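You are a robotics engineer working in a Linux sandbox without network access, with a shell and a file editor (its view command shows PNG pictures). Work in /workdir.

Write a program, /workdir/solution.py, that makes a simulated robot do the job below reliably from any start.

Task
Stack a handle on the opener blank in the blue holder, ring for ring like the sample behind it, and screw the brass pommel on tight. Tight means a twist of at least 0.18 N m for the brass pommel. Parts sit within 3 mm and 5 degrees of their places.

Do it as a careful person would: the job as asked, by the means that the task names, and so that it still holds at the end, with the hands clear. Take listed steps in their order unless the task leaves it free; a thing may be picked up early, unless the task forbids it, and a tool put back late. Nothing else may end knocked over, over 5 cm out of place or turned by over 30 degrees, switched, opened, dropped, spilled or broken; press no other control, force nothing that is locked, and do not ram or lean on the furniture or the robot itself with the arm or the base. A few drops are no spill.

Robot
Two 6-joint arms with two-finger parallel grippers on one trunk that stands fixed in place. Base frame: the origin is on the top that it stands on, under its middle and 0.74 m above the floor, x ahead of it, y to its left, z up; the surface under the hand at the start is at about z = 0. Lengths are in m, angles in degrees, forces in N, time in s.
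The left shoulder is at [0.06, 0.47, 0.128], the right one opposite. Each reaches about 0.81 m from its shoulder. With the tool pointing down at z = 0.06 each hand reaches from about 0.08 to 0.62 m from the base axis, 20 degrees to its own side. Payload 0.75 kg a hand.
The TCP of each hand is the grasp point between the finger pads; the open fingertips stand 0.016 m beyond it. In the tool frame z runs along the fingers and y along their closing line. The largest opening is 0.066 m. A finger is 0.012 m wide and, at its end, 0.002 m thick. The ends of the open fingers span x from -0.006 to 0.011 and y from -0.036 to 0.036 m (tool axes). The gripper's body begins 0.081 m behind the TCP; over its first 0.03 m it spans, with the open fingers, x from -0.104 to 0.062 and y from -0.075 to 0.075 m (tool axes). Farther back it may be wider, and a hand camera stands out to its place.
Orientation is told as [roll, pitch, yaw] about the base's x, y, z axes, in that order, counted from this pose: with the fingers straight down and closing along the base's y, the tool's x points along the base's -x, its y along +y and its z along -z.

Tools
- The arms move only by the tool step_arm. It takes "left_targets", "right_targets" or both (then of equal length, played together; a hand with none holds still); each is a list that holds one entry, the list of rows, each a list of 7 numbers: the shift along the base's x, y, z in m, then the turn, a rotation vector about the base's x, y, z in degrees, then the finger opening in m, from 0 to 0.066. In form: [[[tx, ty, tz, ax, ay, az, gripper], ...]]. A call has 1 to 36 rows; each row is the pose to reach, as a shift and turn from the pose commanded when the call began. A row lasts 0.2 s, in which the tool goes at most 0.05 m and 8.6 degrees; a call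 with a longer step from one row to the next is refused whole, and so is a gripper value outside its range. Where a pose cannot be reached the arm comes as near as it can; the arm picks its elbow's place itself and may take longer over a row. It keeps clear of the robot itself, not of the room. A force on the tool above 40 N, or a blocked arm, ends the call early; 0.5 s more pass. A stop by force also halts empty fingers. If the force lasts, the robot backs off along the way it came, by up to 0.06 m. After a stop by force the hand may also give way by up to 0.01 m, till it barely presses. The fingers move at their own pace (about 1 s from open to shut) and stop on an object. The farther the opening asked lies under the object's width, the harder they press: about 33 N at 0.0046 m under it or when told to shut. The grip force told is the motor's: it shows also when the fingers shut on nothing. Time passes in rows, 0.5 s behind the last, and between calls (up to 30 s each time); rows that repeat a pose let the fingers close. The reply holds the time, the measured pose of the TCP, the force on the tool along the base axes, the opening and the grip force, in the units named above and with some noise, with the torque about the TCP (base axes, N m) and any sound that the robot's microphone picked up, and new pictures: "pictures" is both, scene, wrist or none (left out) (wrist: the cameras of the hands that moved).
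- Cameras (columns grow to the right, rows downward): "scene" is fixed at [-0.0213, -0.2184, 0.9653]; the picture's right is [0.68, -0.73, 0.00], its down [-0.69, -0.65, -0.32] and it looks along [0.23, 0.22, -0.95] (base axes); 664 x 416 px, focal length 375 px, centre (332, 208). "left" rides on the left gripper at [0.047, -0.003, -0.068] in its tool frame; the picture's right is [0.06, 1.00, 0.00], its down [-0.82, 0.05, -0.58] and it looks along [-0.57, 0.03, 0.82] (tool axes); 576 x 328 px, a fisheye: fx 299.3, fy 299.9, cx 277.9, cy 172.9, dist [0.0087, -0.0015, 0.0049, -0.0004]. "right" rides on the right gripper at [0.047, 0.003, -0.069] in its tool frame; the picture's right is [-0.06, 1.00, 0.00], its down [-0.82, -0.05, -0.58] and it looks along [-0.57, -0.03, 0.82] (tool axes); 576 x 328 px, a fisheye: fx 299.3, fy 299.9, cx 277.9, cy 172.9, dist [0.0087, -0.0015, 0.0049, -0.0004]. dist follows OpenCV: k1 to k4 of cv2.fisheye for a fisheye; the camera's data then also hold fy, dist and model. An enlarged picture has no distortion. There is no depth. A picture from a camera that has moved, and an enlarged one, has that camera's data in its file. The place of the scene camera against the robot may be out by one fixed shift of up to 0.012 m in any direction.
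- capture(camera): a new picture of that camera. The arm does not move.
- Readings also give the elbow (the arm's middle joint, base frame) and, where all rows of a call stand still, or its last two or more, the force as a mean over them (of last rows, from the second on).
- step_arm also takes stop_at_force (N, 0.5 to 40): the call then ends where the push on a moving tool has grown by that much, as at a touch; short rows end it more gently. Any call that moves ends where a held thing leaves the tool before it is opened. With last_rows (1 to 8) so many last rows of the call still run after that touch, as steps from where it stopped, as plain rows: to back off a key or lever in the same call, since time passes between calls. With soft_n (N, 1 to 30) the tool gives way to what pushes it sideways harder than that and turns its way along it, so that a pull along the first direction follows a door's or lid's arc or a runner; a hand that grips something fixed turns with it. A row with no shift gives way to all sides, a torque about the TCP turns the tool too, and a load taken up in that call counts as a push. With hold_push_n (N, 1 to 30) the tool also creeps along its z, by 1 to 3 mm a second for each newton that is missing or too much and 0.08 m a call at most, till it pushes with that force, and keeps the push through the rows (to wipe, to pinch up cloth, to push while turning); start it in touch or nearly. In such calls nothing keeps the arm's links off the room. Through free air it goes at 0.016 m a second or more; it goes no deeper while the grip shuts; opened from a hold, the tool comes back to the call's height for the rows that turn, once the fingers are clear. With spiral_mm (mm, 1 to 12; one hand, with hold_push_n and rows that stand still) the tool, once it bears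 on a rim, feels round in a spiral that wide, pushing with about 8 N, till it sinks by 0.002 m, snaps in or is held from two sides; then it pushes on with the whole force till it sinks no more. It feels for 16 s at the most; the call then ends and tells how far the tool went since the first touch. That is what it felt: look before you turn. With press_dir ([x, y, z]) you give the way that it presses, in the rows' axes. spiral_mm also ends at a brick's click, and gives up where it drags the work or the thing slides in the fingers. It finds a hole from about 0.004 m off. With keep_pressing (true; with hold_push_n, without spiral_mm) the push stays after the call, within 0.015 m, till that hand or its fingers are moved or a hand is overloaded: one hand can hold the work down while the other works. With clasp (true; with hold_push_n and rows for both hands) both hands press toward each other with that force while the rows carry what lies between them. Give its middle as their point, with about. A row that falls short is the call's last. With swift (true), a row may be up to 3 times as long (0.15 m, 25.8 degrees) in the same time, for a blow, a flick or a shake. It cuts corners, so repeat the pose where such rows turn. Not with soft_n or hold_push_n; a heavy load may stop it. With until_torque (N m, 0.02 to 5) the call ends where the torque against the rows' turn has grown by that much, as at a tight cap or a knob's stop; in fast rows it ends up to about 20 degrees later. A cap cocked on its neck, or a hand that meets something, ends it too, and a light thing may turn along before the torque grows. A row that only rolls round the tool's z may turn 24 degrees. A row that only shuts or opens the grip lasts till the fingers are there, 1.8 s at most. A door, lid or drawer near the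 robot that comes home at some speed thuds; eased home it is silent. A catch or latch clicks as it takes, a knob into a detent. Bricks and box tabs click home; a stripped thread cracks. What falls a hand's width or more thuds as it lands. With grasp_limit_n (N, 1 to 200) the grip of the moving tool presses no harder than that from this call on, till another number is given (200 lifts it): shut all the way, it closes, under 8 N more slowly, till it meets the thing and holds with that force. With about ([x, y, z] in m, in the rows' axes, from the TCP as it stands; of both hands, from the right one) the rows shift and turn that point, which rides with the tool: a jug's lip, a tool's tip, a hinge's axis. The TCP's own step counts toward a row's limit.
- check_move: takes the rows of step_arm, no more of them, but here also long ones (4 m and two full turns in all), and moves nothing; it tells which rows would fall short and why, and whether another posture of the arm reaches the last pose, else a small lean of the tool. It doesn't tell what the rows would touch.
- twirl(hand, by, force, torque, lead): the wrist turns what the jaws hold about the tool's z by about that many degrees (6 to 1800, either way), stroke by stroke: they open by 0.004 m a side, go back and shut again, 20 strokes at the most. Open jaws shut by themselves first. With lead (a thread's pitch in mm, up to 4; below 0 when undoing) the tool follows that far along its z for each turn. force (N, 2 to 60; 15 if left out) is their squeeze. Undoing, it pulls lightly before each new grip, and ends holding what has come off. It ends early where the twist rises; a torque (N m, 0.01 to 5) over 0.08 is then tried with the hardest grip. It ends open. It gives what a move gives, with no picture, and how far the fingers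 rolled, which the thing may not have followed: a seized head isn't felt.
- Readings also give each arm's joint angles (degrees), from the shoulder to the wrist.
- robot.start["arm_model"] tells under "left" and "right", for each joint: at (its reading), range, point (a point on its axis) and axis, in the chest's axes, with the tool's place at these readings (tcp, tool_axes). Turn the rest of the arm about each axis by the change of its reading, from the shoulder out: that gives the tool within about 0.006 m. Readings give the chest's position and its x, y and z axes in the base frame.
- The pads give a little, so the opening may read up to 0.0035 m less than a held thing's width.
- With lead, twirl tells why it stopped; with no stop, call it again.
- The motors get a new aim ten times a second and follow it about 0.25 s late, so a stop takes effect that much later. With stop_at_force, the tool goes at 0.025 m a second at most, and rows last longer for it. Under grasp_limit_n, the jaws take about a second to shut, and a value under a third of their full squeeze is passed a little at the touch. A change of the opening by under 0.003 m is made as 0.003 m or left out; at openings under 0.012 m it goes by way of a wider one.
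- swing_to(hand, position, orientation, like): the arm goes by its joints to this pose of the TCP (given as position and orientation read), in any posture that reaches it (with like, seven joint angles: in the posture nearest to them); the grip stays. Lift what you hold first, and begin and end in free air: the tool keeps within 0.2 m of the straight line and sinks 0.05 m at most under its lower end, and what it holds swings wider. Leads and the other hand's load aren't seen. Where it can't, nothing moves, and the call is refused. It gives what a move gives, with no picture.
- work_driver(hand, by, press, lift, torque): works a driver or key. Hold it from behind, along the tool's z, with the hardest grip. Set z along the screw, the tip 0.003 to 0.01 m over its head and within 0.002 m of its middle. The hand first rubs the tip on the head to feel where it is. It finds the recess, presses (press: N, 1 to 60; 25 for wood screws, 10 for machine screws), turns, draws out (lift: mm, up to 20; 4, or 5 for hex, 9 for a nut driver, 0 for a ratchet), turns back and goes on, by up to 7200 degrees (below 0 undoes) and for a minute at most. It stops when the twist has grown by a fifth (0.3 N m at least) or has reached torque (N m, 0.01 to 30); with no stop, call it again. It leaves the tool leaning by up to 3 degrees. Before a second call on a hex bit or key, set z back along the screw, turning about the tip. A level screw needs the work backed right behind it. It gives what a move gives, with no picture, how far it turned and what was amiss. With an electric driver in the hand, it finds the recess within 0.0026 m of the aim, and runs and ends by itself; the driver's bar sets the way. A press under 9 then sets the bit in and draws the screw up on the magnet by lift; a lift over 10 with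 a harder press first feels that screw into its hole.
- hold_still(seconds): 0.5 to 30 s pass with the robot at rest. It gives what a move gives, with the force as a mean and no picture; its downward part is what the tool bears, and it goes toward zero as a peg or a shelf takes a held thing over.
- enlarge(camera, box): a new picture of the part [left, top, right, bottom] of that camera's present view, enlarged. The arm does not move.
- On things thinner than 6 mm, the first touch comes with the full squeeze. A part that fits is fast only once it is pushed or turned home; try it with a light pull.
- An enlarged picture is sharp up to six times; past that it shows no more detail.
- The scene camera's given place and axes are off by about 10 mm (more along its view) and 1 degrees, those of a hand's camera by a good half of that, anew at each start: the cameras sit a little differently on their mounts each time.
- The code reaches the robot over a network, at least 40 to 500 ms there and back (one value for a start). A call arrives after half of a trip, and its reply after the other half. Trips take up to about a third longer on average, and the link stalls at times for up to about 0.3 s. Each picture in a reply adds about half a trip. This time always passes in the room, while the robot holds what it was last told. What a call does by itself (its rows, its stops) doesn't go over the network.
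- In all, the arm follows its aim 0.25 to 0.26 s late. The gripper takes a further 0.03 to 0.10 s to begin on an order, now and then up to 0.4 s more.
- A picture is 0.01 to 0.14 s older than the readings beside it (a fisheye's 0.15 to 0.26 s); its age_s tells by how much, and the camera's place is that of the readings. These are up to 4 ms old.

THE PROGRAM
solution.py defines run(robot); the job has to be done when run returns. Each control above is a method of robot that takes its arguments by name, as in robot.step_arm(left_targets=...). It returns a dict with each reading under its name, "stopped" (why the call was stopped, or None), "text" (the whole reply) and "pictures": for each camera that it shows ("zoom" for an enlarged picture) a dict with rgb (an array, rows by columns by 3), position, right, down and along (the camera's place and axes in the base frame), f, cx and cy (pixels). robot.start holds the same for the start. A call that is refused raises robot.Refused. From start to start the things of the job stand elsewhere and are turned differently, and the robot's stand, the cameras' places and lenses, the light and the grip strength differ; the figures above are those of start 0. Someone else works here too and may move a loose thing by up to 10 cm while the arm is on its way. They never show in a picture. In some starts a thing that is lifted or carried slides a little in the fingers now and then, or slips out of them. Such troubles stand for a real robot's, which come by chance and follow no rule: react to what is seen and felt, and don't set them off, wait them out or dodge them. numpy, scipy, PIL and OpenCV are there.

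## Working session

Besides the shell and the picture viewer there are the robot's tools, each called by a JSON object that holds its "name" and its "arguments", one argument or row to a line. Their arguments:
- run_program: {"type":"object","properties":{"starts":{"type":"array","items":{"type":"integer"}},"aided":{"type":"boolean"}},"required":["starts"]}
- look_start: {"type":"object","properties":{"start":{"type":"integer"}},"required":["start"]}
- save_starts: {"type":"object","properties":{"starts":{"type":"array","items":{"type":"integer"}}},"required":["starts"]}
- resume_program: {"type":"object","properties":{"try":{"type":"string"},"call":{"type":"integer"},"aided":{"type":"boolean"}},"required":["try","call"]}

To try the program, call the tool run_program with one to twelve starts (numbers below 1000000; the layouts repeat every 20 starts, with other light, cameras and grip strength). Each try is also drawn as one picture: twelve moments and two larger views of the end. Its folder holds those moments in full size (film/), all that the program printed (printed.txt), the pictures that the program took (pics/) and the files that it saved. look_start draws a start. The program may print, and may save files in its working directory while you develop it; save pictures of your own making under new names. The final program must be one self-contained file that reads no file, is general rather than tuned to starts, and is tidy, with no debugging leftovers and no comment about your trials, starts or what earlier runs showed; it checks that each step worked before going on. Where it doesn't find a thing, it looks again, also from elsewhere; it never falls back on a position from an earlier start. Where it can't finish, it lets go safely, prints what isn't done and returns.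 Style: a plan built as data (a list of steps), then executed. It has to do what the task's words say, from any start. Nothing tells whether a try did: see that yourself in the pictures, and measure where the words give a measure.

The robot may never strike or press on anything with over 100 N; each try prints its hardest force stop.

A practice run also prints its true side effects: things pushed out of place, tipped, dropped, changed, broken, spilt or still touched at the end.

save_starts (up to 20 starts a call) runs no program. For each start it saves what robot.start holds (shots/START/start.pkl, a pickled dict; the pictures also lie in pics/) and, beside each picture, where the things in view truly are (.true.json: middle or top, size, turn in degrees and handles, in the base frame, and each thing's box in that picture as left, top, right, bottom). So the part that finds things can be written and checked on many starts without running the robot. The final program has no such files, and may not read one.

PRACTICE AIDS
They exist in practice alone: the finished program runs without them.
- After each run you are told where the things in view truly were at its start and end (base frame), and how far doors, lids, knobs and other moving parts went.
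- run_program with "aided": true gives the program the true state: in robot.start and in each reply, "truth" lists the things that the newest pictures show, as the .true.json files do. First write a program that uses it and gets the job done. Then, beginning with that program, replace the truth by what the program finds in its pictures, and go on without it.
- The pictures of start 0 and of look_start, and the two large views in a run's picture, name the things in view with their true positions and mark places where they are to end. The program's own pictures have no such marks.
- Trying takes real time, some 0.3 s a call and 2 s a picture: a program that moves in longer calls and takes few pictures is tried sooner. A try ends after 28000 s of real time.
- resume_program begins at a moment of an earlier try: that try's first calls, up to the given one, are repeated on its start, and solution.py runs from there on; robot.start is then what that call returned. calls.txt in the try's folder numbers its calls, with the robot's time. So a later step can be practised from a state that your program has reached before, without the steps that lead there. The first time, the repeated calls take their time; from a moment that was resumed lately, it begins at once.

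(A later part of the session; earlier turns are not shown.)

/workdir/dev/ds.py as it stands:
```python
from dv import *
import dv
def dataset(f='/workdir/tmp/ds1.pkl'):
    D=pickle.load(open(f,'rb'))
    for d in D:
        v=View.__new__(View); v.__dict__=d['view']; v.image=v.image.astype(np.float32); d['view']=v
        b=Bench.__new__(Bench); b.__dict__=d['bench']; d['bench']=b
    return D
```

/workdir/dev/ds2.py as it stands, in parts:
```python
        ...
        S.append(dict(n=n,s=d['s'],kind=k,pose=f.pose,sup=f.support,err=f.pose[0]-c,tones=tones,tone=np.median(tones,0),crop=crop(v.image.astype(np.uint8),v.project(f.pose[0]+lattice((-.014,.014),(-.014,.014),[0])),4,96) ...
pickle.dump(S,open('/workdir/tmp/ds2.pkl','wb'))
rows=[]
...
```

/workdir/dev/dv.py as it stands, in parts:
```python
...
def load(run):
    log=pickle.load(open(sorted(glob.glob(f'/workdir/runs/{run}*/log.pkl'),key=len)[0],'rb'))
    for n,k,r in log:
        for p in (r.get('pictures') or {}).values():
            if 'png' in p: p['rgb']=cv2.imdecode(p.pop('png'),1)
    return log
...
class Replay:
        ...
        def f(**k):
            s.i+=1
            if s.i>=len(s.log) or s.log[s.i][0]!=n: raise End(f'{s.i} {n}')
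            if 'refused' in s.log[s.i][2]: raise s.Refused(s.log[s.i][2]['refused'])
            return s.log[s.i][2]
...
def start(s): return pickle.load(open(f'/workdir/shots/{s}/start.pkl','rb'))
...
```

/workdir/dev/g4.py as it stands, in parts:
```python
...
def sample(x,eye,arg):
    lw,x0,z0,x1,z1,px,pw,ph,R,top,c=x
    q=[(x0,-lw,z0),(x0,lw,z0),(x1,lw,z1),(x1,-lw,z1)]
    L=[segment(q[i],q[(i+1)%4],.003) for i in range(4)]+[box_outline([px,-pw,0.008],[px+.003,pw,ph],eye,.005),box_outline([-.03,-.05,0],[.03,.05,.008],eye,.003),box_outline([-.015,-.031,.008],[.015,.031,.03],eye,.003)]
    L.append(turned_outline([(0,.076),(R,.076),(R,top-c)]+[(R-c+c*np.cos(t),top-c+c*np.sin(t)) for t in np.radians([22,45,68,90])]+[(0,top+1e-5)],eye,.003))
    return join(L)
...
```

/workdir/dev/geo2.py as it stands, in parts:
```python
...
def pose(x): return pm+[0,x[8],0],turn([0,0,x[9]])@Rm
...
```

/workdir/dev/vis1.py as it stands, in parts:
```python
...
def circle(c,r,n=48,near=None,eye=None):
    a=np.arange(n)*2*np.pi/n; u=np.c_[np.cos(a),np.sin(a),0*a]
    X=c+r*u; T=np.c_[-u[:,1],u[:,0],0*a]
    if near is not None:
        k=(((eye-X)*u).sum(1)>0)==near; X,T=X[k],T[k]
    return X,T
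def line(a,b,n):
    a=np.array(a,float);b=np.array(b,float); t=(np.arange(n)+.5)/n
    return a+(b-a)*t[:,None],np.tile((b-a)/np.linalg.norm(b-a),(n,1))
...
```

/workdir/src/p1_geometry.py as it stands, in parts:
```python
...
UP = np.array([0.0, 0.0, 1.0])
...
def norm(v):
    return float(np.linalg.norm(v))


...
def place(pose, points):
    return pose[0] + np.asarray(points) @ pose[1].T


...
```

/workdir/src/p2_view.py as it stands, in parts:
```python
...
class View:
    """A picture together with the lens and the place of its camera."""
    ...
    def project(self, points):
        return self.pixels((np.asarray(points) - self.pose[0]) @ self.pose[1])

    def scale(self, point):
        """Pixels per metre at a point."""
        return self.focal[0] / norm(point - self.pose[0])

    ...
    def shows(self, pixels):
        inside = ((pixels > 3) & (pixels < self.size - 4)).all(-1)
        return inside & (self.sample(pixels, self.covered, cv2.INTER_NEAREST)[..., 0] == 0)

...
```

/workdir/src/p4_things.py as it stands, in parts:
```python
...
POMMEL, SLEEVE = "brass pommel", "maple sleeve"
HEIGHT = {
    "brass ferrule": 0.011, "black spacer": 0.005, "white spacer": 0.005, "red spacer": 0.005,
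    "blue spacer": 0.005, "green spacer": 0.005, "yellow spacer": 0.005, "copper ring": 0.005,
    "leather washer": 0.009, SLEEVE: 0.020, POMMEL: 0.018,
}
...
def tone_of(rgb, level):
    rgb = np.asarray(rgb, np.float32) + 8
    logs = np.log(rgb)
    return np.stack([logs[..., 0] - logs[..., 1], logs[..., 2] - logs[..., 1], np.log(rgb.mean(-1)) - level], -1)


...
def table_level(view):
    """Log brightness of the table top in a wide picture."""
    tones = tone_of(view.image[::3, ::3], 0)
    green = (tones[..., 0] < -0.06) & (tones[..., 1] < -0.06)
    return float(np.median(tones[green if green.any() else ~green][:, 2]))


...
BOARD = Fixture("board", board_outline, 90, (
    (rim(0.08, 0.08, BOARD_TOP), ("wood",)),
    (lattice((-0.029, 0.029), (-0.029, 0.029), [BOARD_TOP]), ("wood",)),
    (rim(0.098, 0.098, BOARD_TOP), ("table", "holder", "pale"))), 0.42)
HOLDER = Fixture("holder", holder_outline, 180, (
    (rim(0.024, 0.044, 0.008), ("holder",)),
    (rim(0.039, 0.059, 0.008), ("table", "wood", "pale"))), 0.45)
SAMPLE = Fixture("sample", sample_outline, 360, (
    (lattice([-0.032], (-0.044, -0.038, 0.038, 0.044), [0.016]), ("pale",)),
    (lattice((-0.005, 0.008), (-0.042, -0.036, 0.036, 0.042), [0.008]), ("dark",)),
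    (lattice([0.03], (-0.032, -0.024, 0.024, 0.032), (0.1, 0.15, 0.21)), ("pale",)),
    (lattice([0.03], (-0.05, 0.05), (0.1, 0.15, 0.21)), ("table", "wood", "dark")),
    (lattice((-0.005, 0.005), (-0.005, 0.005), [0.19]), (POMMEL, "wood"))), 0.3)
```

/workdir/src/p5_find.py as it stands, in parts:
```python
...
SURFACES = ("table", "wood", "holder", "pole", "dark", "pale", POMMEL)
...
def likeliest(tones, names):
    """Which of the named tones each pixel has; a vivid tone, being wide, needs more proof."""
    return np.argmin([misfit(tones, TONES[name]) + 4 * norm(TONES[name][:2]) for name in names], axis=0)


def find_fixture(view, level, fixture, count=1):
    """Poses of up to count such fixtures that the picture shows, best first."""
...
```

View /workdir/tmp/m.png

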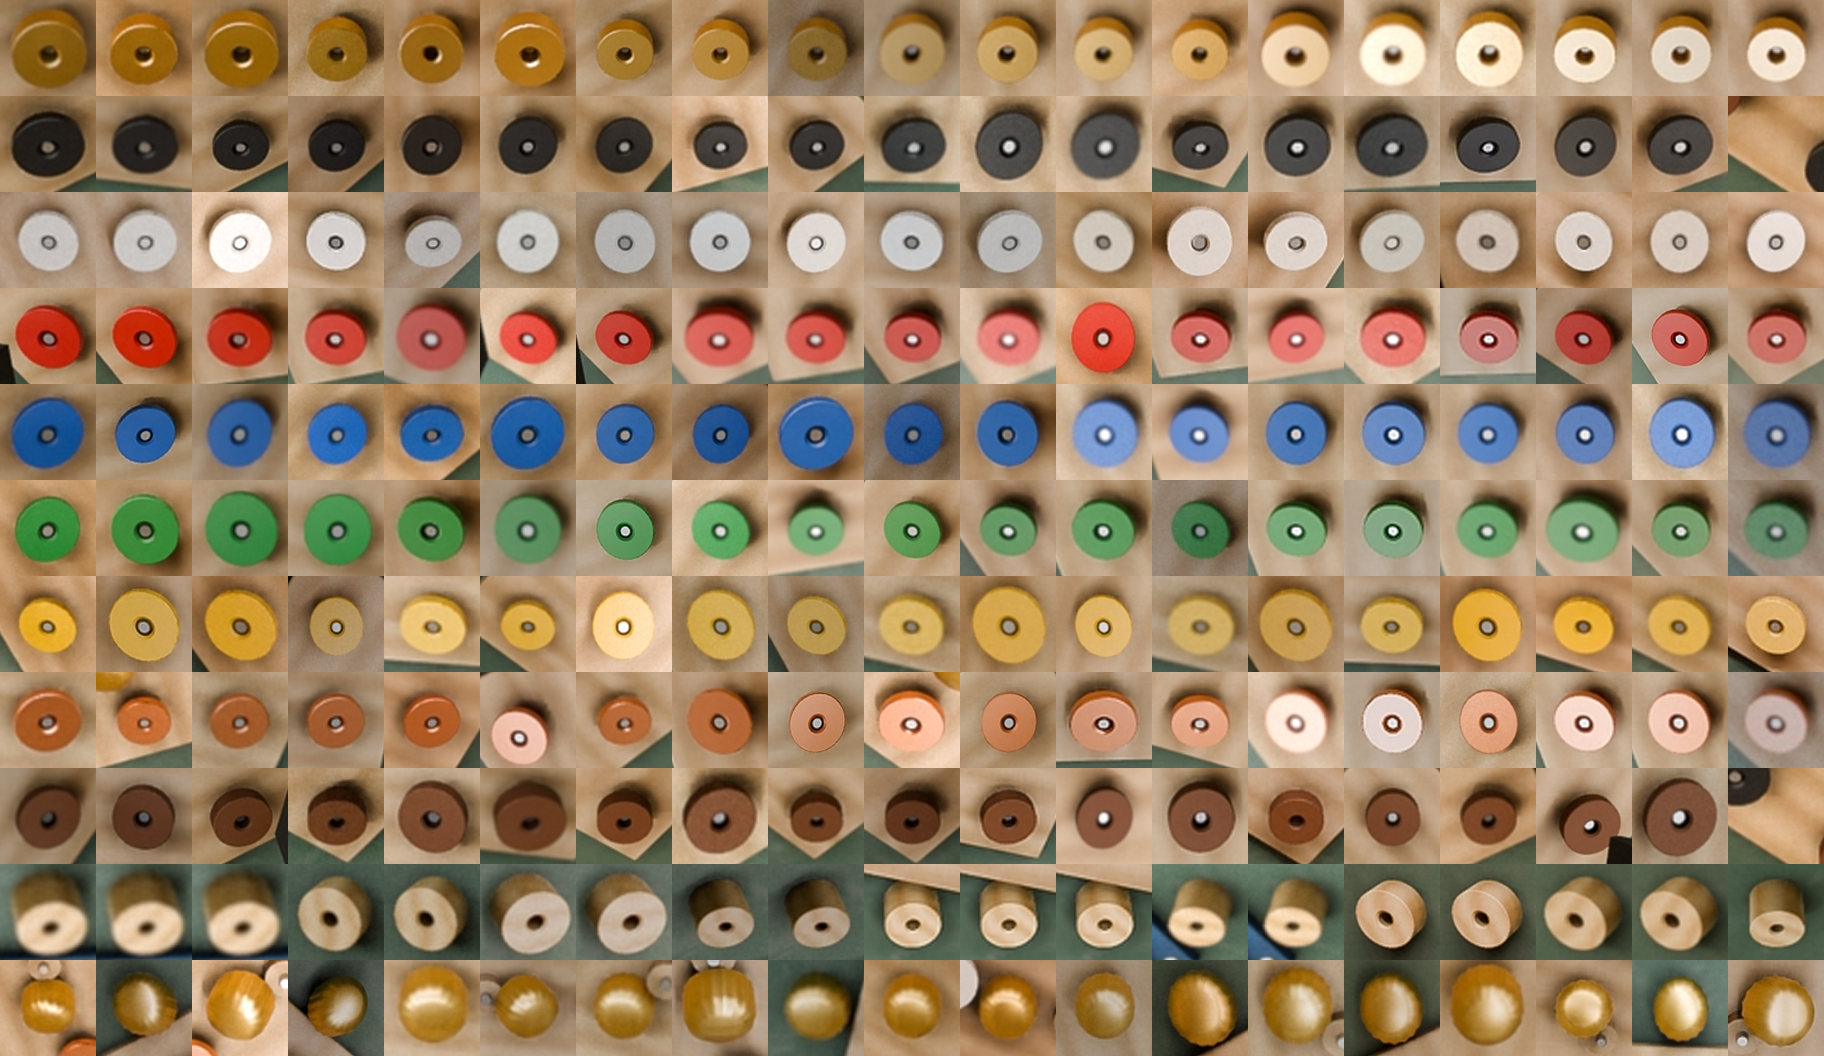

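```bash
cd /workdir/dev; cat > ds3.py <<'E'
from ds import *
import matplotlib; matplotlib.use('Agg'); import matplotlib.pyplot as plt
D=dataset(); S=pickle.load(open('/workdir/tmp/ds2.pkl','rb'))
S=[x for x in S if x['sup']>.62]
col=dict(zip(HEIGHT,['olive','k','silver','r','b','g','gold','darkorange','saddlebrown','pink','m']))
fig,ax=plt.subplots(2,3,figsize=(18,11))
a=np.arange(24)*np.pi/12; ring=np.c_[np.cos(a),np.sin(a),0*a]
for x in S:
    v=D[x['n']]['view']; k=x['kind']; c=x['pose'][0]; h=HEIGHT[k]; t=x['tone']
    e=v.pose[0]-c; b=np.arctan2(e[1],e[0])+np.linspace(-.7,.7,9); px=np.sin(np.arctan2(norm(e[:2]),e[2]))*h*v.scale(c)
    side=np.median(tone_of(v.sample(v.project(c+np.vstack([np.c_[.013*np.cos(b),.013*np.sin(b),0*b+z*h] for z in(-.2,0,.2)]))),x['level']),0)
    top=c+UP*h/2
    hole=min(np.median(tone_of(v.sample(v.project(top+r*ring)),x['level'])[:,2]) for r in (.0015,.0022,.0028,.0034))-t[2]
    x.update(side=side,px=px,hole=hole)
    ax[0,0].plot(t[0],t[1],'o',c=col[k]); ax[0,1].plot(t[2],t[0],'o',c=col[k]); ax[0,2].plot(t[2],t[1],'o',c=col[k])
    if px>3: ax[1,0].plot(side[0],side[1],'o',c=col[k]); ax[1,1].plot(side[2],side[0],'o',c=col[k])
    ax[1,2].plot(t[2],hole,'o',c=col[k])
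for q,n in zip(ax.ravel(),['face r,b','face L,r','face L,b','side r,b','side L,r','L,hole']): q.set_title(n); q.grid()
plt.tight_layout(); plt.savefig('/workdir/tmp/m.png',dpi=90)
E
python3 ds3.py
```

```text
Traceback (most recent call last):
  File "/workdir/dev/ds3.py", line 2, in <module>
    import matplotlib; matplotlib.use('Agg'); import matplotlib.pyplot as plt
    ^^^^^^^^^^^^^^^^^
ModuleNotFoundError: No module named 'matplotlib'
```

View /workdir/tmp/m.png

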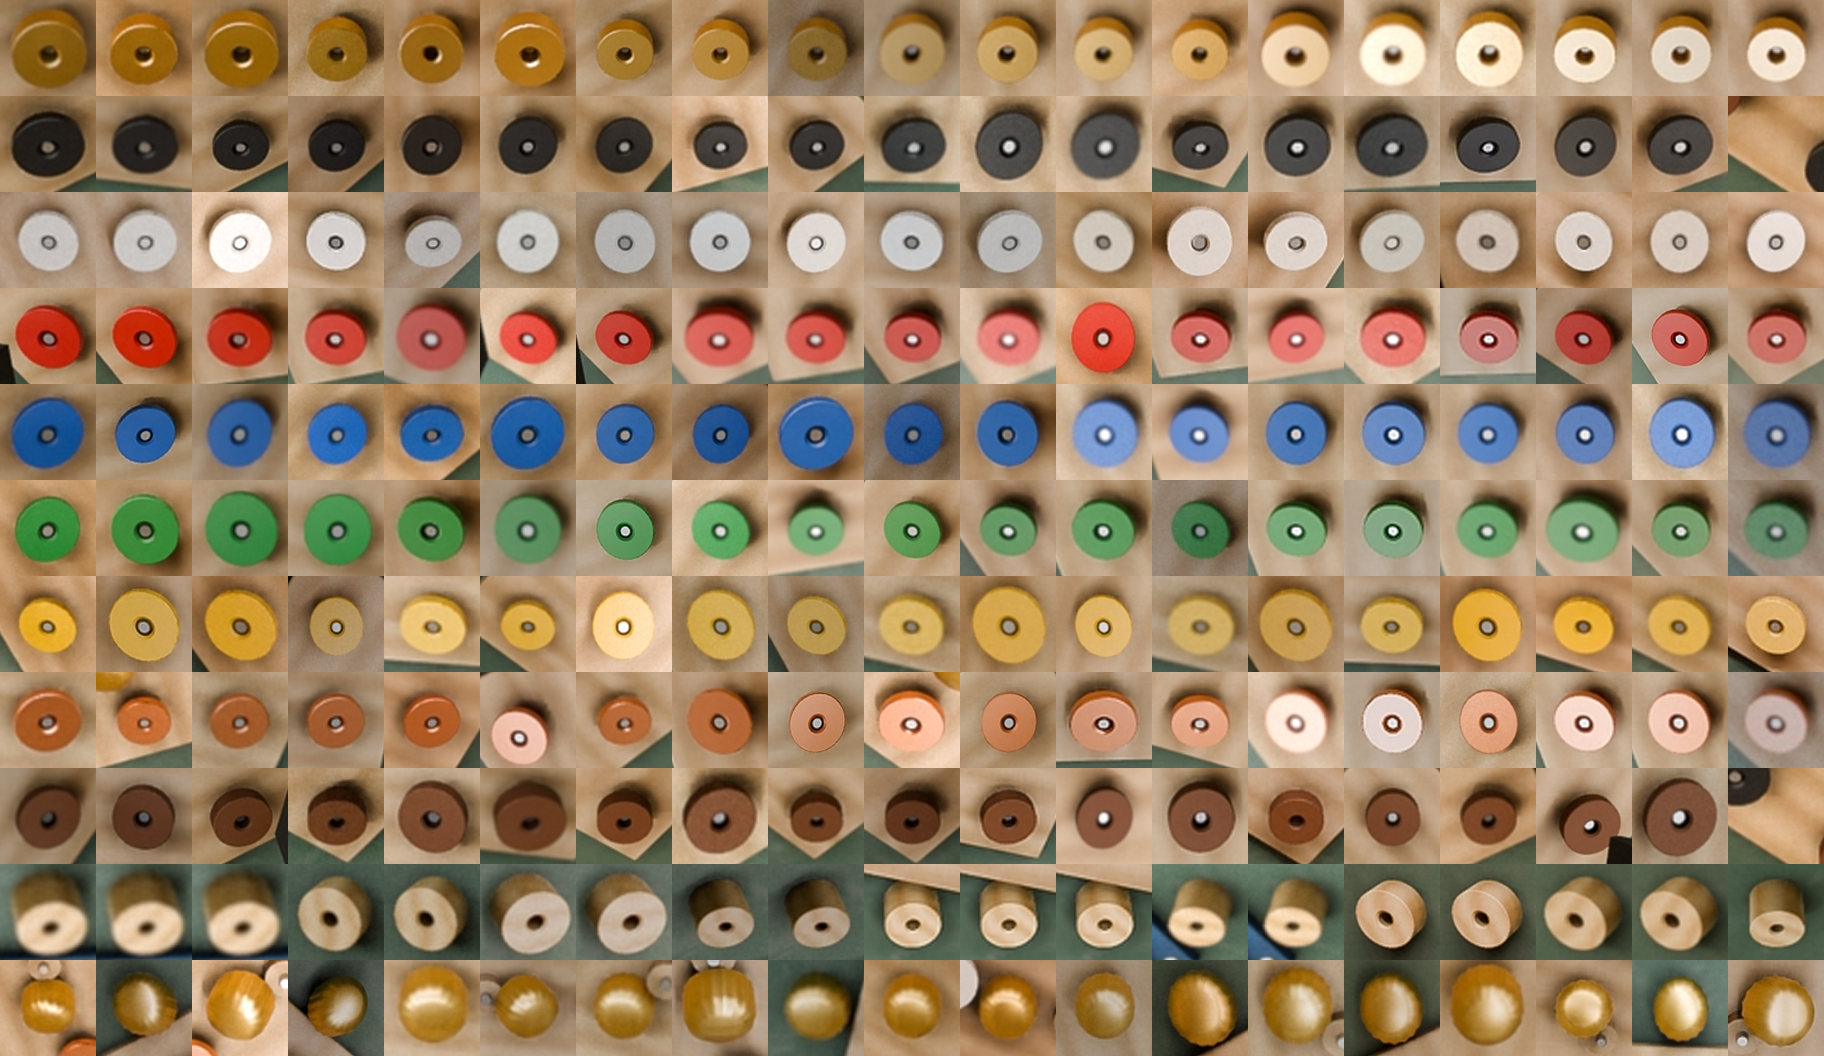

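```bash
cd /workdir/dev; cat >> ds.py <<'E'
COL=dict(zip(HEIGHT,[(128,128,0),(0,0,0),(170,170,170),(255,0,0),(0,0,255),(0,170,0),(255,215,0),(255,120,0),(110,55,20),(0,200,200),(255,0,255)]))
def scatter(pts,xr,yr,title,W=520,H=400):
    im=np.full((H,W,3),255,np.uint8); f=lambda x,y:(int(35+(x-xr[0])/(xr[1]-xr[0])*(W-45)),int(H-22-(y-yr[0])/(yr[1]-yr[0])*(H-45)))
    for x in np.linspace(*xr,6): cv2.line(im,f(x,yr[0]),f(x,yr[1]),(225,)*3); cv2.putText(im,'%g'%round(x,2),(f(x,0)[0]-12,H-6),0,.4,(0,0,0))
    for y in np.linspace(*yr,6): cv2.line(im,f(xr[0],y),f(xr[1],y),(225,)*3); cv2.putText(im,'%g'%round(y,2),(0,f(0,y)[1]),0,.4,(0,0,0))
    for x,y,k in pts: cv2.circle(im,f(x,y),3,COL.get(k,(120,200,255)),-1)
    cv2.putText(im,title,(40,15),0,.5,(0,0,0)); return im
def hsl(rgb,level):
    rgb=np.float32(rgb)+4; h=cv2.cvtColor(rgb.reshape(-1,1,3),cv2.COLOR_RGB2HSV).reshape(rgb.shape)
    return np.stack([(h[...,0]+60)%360-60,h[...,1],np.log(h[...,2])-level],-1)
E
cat > ds3.py <<'E'
from ds import *
D=dataset(); S=pickle.load(open('/workdir/tmp/ds2.pkl','rb'))
S=[x for x in S if x['sup']>.62]
a=np.arange(24)*np.pi/12; ring=np.c_[np.cos(a),np.sin(a),0*a]
for x in S:
    v=D[x['n']]['view']; k=x['kind']; c=x['pose'][0]; h=HEIGHT[k]; top=c+UP*h/2*(1 if k!=POMMEL else .5)
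    t=hsl(np.median(v.sample(v.project(top+np.vstack([r*ring for r in(.0065,.0085,.0105)]))),0),x['level'])
    e=v.pose[0]-c; b=np.arctan2(e[1],e[0])+np.linspace(-.7,.7,9); px=np.sin(np.arctan2(norm(e[:2]),e[2]))*h*v.scale(c)
    side=hsl(np.median(v.sample(v.project(c+np.vstack([np.c_[.013*np.cos(b),.013*np.sin(b),0*b+z*h] for z in(-.2,0,.2)]))),0),x['level'])
    hole=min(np.median(hsl(v.sample(v.project(top+r*ring)),x['level'])[:,2]) for r in (.0015,.0022,.0028,.0034))-t[2]
    x.update(side=side,px=px,hole=hole,t=t)
Q=[x for x in S if x['px']>3]
P=lambda A,f:[(*f(x),x['kind']) for x in A]
ims=[scatter(P(S,lambda x:x['t'][[0,1]]),(-10,65),(0,1),'face hue,sat'),scatter(P(S,lambda x:x['t'][[2,1]]),(-1,1),(0,1),'face L,sat'),scatter(P(S,lambda x:(x['t'][2],x['hole'])),(-1,1),(-2,.5),'L,hole'),
scatter(P(Q,lambda x:x['side'][[0,1]]),(-10,65),(0,1),'side hue,sat'),scatter(P(Q,lambda x:x['side'][[2,1]]),(-1.5,1),(0,1),'side L,sat'),scatter(P(S,lambda x:x['t'][[0,1]]),(-60,240),(0,1),'face hue,sat')]
cv2.imwrite('/workdir/tmp/m.png',np.vstack([np.hstack(ims[:3]),np.hstack(ims[3:])])[...,::-1])
E
python3 ds3.py
```

```text
(no output)
```

View /workdir/tmp/m.png

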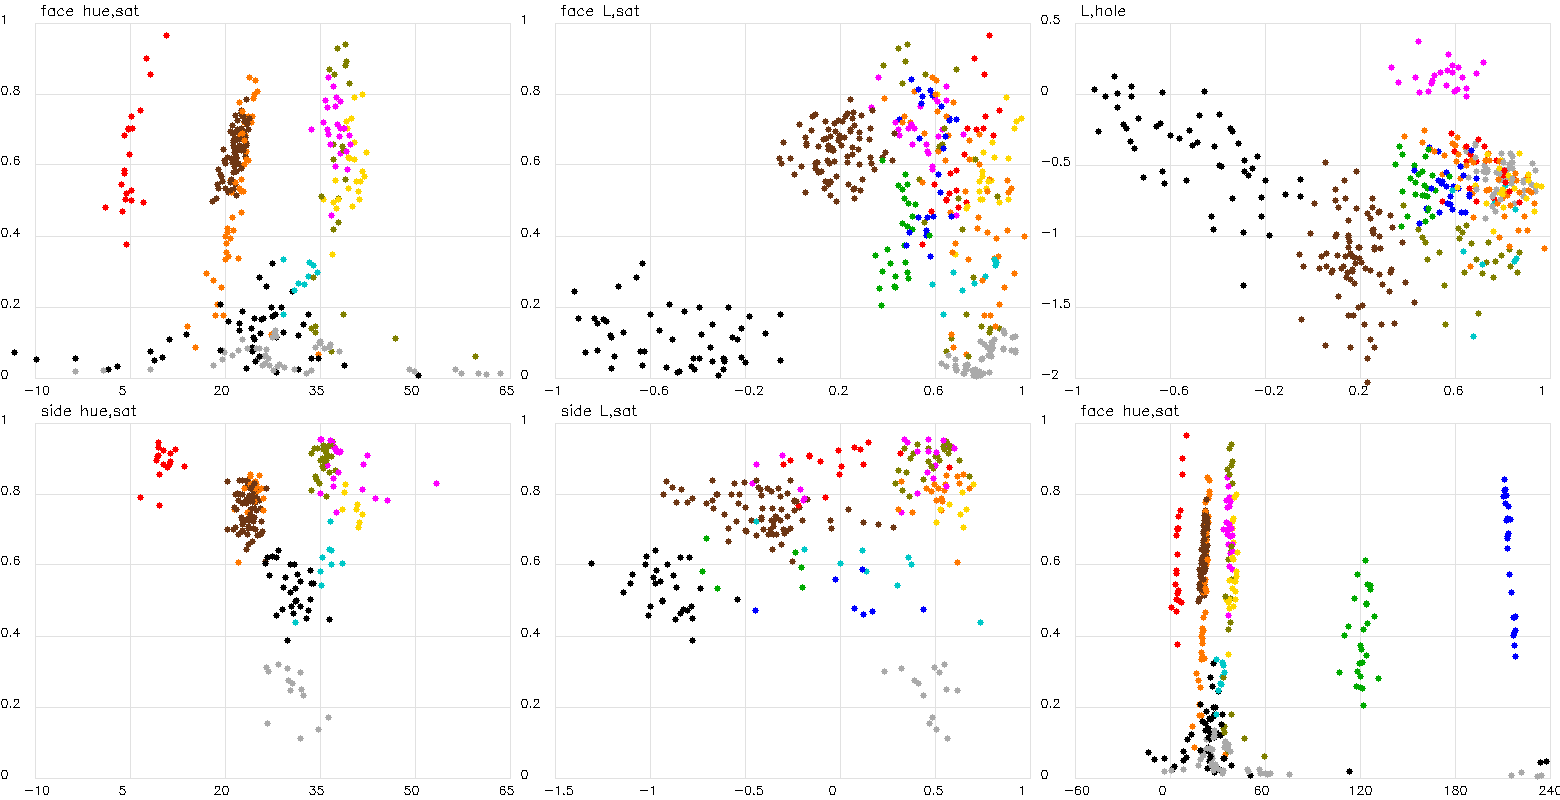

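```bash
cd /workdir/dev; cat > ds4.py <<'E'
from ds import *
D=dataset(); S=pickle.load(open('/workdir/tmp/ds2.pkl','rb'))
S=[x for x in S if x['sup']>.62]
def lev(v):
    t=hsl(v.image[::3,::3],0); g=(np.abs(t[...,0]-130)<50)&(t[...,1]>.08); return np.median(t[g][:,2])
for d in D: d['lv']=lev(d['view'])
print('level shift',np.mean([d['lv']-d['level'] for d in D]))
a=np.arange(24)*np.pi/12; ring=np.c_[np.cos(a),np.sin(a),0*a]
def rep(n,T):
    T=np.array(T); print('%-16s'%n,len(T),*[np.percentile(T[:,i],[2,10,50,90,98]).round(2 if i else 0) for i in range(T.shape[1])])
for k in HEIGHT:
  F=[];Sd=[]
  for x in S:
    if x['kind']!=k: continue
    v=D[x['n']]['view']; lv=D[x['n']]['lv']; c=x['pose'][0]; h=HEIGHT[k]; top=c+UP*h/2*(1 if k!=POMMEL else .5)
    t=hsl(np.median(v.sample(v.project(top+np.vstack([r*ring for r in(.0065,.0085,.0105)]))),0),lv)
    e=v.pose[0]-c; b=np.arctan2(e[1],e[0])+np.linspace(-.7,.7,9); px=np.sin(np.arctan2(norm(e[:2]),e[2]))*h*v.scale(c)
    side=hsl(np.median(v.sample(v.project(c+np.vstack([np.c_[.013*np.cos(b),.013*np.sin(b),0*b+z*h] for z in(-.2,0,.2)]))),0),lv)
    hole=min(np.median(hsl(v.sample(v.project(top+r*ring)),lv)[:,2]) for r in (.0015,.0022,.0028,.0034))-t[2]
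    F.append([*t,hole]); Sd+=[side]*int(px>2.5)
  rep(k,F); rep('   side',Sd)
G={}
for s in range(20):
    v=View(start(s)['pictures']['scene']); lv=table_level(v); l2=lev(v); kk=likeliest(tone_of(v.image,lv),SURFACES)
    for f in (BOARD,HOLDER,SAMPLE):
        for P in find_fixture(v,lv,replace(f,least_score=.7),2):
            for i,(pts,names) in enumerate(f.pattern): G.setdefault(f'{f.name}{i}',[]).append(hsl(np.median(v.sample(v.project(place(P,pts))),0),l2))
    if (kk==3).sum()>500: G.setdefault('pole',[]).extend(hsl(v.image[kk==3][::50],l2))
for d in D:
    v=d['view']; P=min(d['bench'].boards,key=lambda b:norm(b[0]-d['point']))
    for i in (1,2):
        px=v.project(place(P,BOARD.pattern[i][0])); G.setdefault(f'wrist board{i}',[]).extend(hsl(v.sample(px)[v.shows(px)],d['lv']))
for k in G: rep(k,G[k])
E
python3 ds4.py
```

```text
level shift 0.07666767
brass ferrule    26 [34. 34. 38. 39. 53.] [0.07 0.12 0.54 0.89 0.93] [0.32 0.39 0.59 0.73 0.8 ] [-1.59 -1.32 -1.13 -0.95 -0.85]
   side          26 [34. 34. 36. 37. 37.] [0.8  0.84 0.9  0.94 0.95] [0.25 0.28 0.42 0.5  0.57]
black spacer     51 [-10.   8.  25.  39. 238.] [0.01 0.03 0.11 0.2  0.28] [-0.99 -0.88 -0.56 -0.29 -0.14] [-1.   -0.86 -0.36  0.01  0.05]
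   side          36 [27. 28. 31. 34. 37.] [0.38 0.45 0.52 0.61 0.63] [-1.27 -1.15 -0.98 -0.73 -0.54]
white spacer     52 [  1.  20.  28.  63. 232.] [0.01 0.01 0.05 0.1  0.13] [0.58 0.61 0.72 0.82 0.87] [-0.83 -0.72 -0.56 -0.44 -0.36]
   side          27 [26. 27. 31. 35. 38.] [0.09 0.12 0.22 0.31 0.32] [0.18 0.29 0.43 0.52 0.57]
red spacer       21 [ 2.  4.  5.  8. 10.] [0.41 0.48 0.59 0.86 0.94] [0.51 0.55 0.64 0.73 0.78] [-0.76 -0.76 -0.53 -0.37 -0.29]
   side          20 [ 7.  8. 10. 12. 13.] [0.75 0.77 0.88 0.93 0.94] [-0.33 -0.28 -0.1   0.26  0.46]
blue spacer      26 [211. 212. 214. 218. 218.] [0.36 0.41 0.68 0.8  0.83] [0.37 0.42 0.5  0.57 0.59] [-0.87 -0.83 -0.66 -0.46 -0.39]
   side          12 [217. 217. 222. 224. 227.] [0.27 0.33 0.47 0.55 0.58] [-0.61 -0.5  -0.01  0.09  0.29]
green spacer     26 [108. 115. 122. 127. 131.] [0.23 0.26 0.39 0.54 0.59] [0.29 0.31 0.38 0.43 0.46] [-0.92 -0.86 -0.65 -0.43 -0.38]
   side          22 [82. 84. 89. 96. 98.] [0.49 0.5  0.57 0.67 0.72] [-0.82 -0.78 -0.48  0.04  0.16]
yellow spacer    24 [36. 37. 40. 42. 42.] [0.41 0.49 0.56 0.73 0.79] [0.57 0.67 0.74 0.86 0.89] [-0.9  -0.79 -0.66 -0.49 -0.42]
   side          21 [35. 38. 39. 41. 42.] [0.55 0.68 0.76 0.83 0.83] [0.24 0.42 0.54 0.66 0.74]
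copper ring      49 [15. 19. 22. 25. 28.] [0.09 0.18 0.53 0.78 0.84] [0.38 0.48 0.67 0.83 0.85] [-1.09 -0.96 -0.6  -0.36 -0.3 ]
   side          30 [21. 21. 24. 25. 26.] [0.62 0.65 0.77 0.84 0.85] [0.21 0.25 0.44 0.55 0.62]
leather washer   86 [19. 20. 22. 23. 24.] [0.51 0.54 0.64 0.73 0.75] [-0.1  -0.02  0.11  0.24  0.31] [-2.2  -1.68 -1.16 -0.8  -0.59]
   side          83 [21. 22. 24. 25. 26.] [0.64 0.68 0.75 0.82 0.84] [-0.96 -0.81 -0.45 -0.25  0.06]
maple sleeve     9 [29. 29. 33. 34. 35.] [0.19 0.23 0.29 0.33 0.33] [0.54 0.57 0.69 0.77 0.77] [-1.63 -1.3  -1.11 -0.68 -0.65]
   side          9 [32. 34. 36. 37. 38.] [0.46 0.52 0.6  0.66 0.71] [-0.45 -0.3   0.08  0.37  0.59]
brass pommel     23 [35. 36. 38. 39. 40.] [0.52 0.6  0.7  0.79 0.84] [0.28 0.36 0.49 0.58 0.65] [-0.01  0.02  0.12  0.22  0.33]
   side          23 [35. 35. 38. 45. 53.] [0.64 0.78 0.88 0.95 0.95] [-0.52 -0.38  0.34  0.49  0.51]
holder0          18 [204. 205. 207. 210. 212.] [0.37 0.4  0.44 0.5  0.51] [0.1  0.13 0.19 0.26 0.26]
holder1          18 [ 95.  98. 118. 136. 146.] [0.14 0.16 0.19 0.22 0.24] [-0.14 -0.11 -0.04  0.    0.01]
pole             5216 [-60.   0. 210. 234. 260.] [0.01 0.02 0.08 0.19 0.24] [-1.16 -0.79 -0.46  0.01  0.42]
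board0           33 [27. 29. 32. 34. 36.] [0.25 0.28 0.35 0.4  0.43] [0.47 0.52 0.6  0.66 0.69]
board1           33 [28. 29. 31. 34. 37.] [0.21 0.22 0.29 0.35 0.37] [0.51 0.56 0.66 0.72 0.76]
board2           33 [ 89.  93. 113. 130. 132.] [0.13 0.15 0.18 0.23 0.25] [-0.19 -0.12 -0.02  0.02  0.04]
sample0          15 [23. 35. 43. 54. 66.] [0.04 0.05 0.07 0.12 0.16] [0.49 0.52 0.63 0.7  0.73]
sample1          15 [-28. -16.  23.  34.  50.] [0.04 0.05 0.1  0.23 0.25] [-1.75 -1.58 -1.49 -1.37 -1.35]
sample2          15 [29. 32. 45. 59. 66.] [0.07 0.08 0.1  0.15 0.18] [0.03 0.06 0.25 0.28 0.29]
sample3          15 [ 88.  90. 104. 114. 122.] [0.18 0.19 0.23 0.27 0.29] [-0.29 -0.24 -0.21 -0.17 -0.14]
sample4          15 [35. 37. 39. 41. 42.] [0.45 0.51 0.66 0.73 0.8 ] [0.28 0.38 0.43 0.52 0.62]
wrist board1     208 [28. 28. 31. 33. 34.] [0.18 0.22 0.28 0.37 0.42] [0.44 0.49 0.61 0.71 0.76]
wrist board2     970 [ 72.  83. 111. 135. 150.] [0.1  0.12 0.17 0.23 0.26] [-0.35 -0.2  -0.01  0.17  0.24]
```

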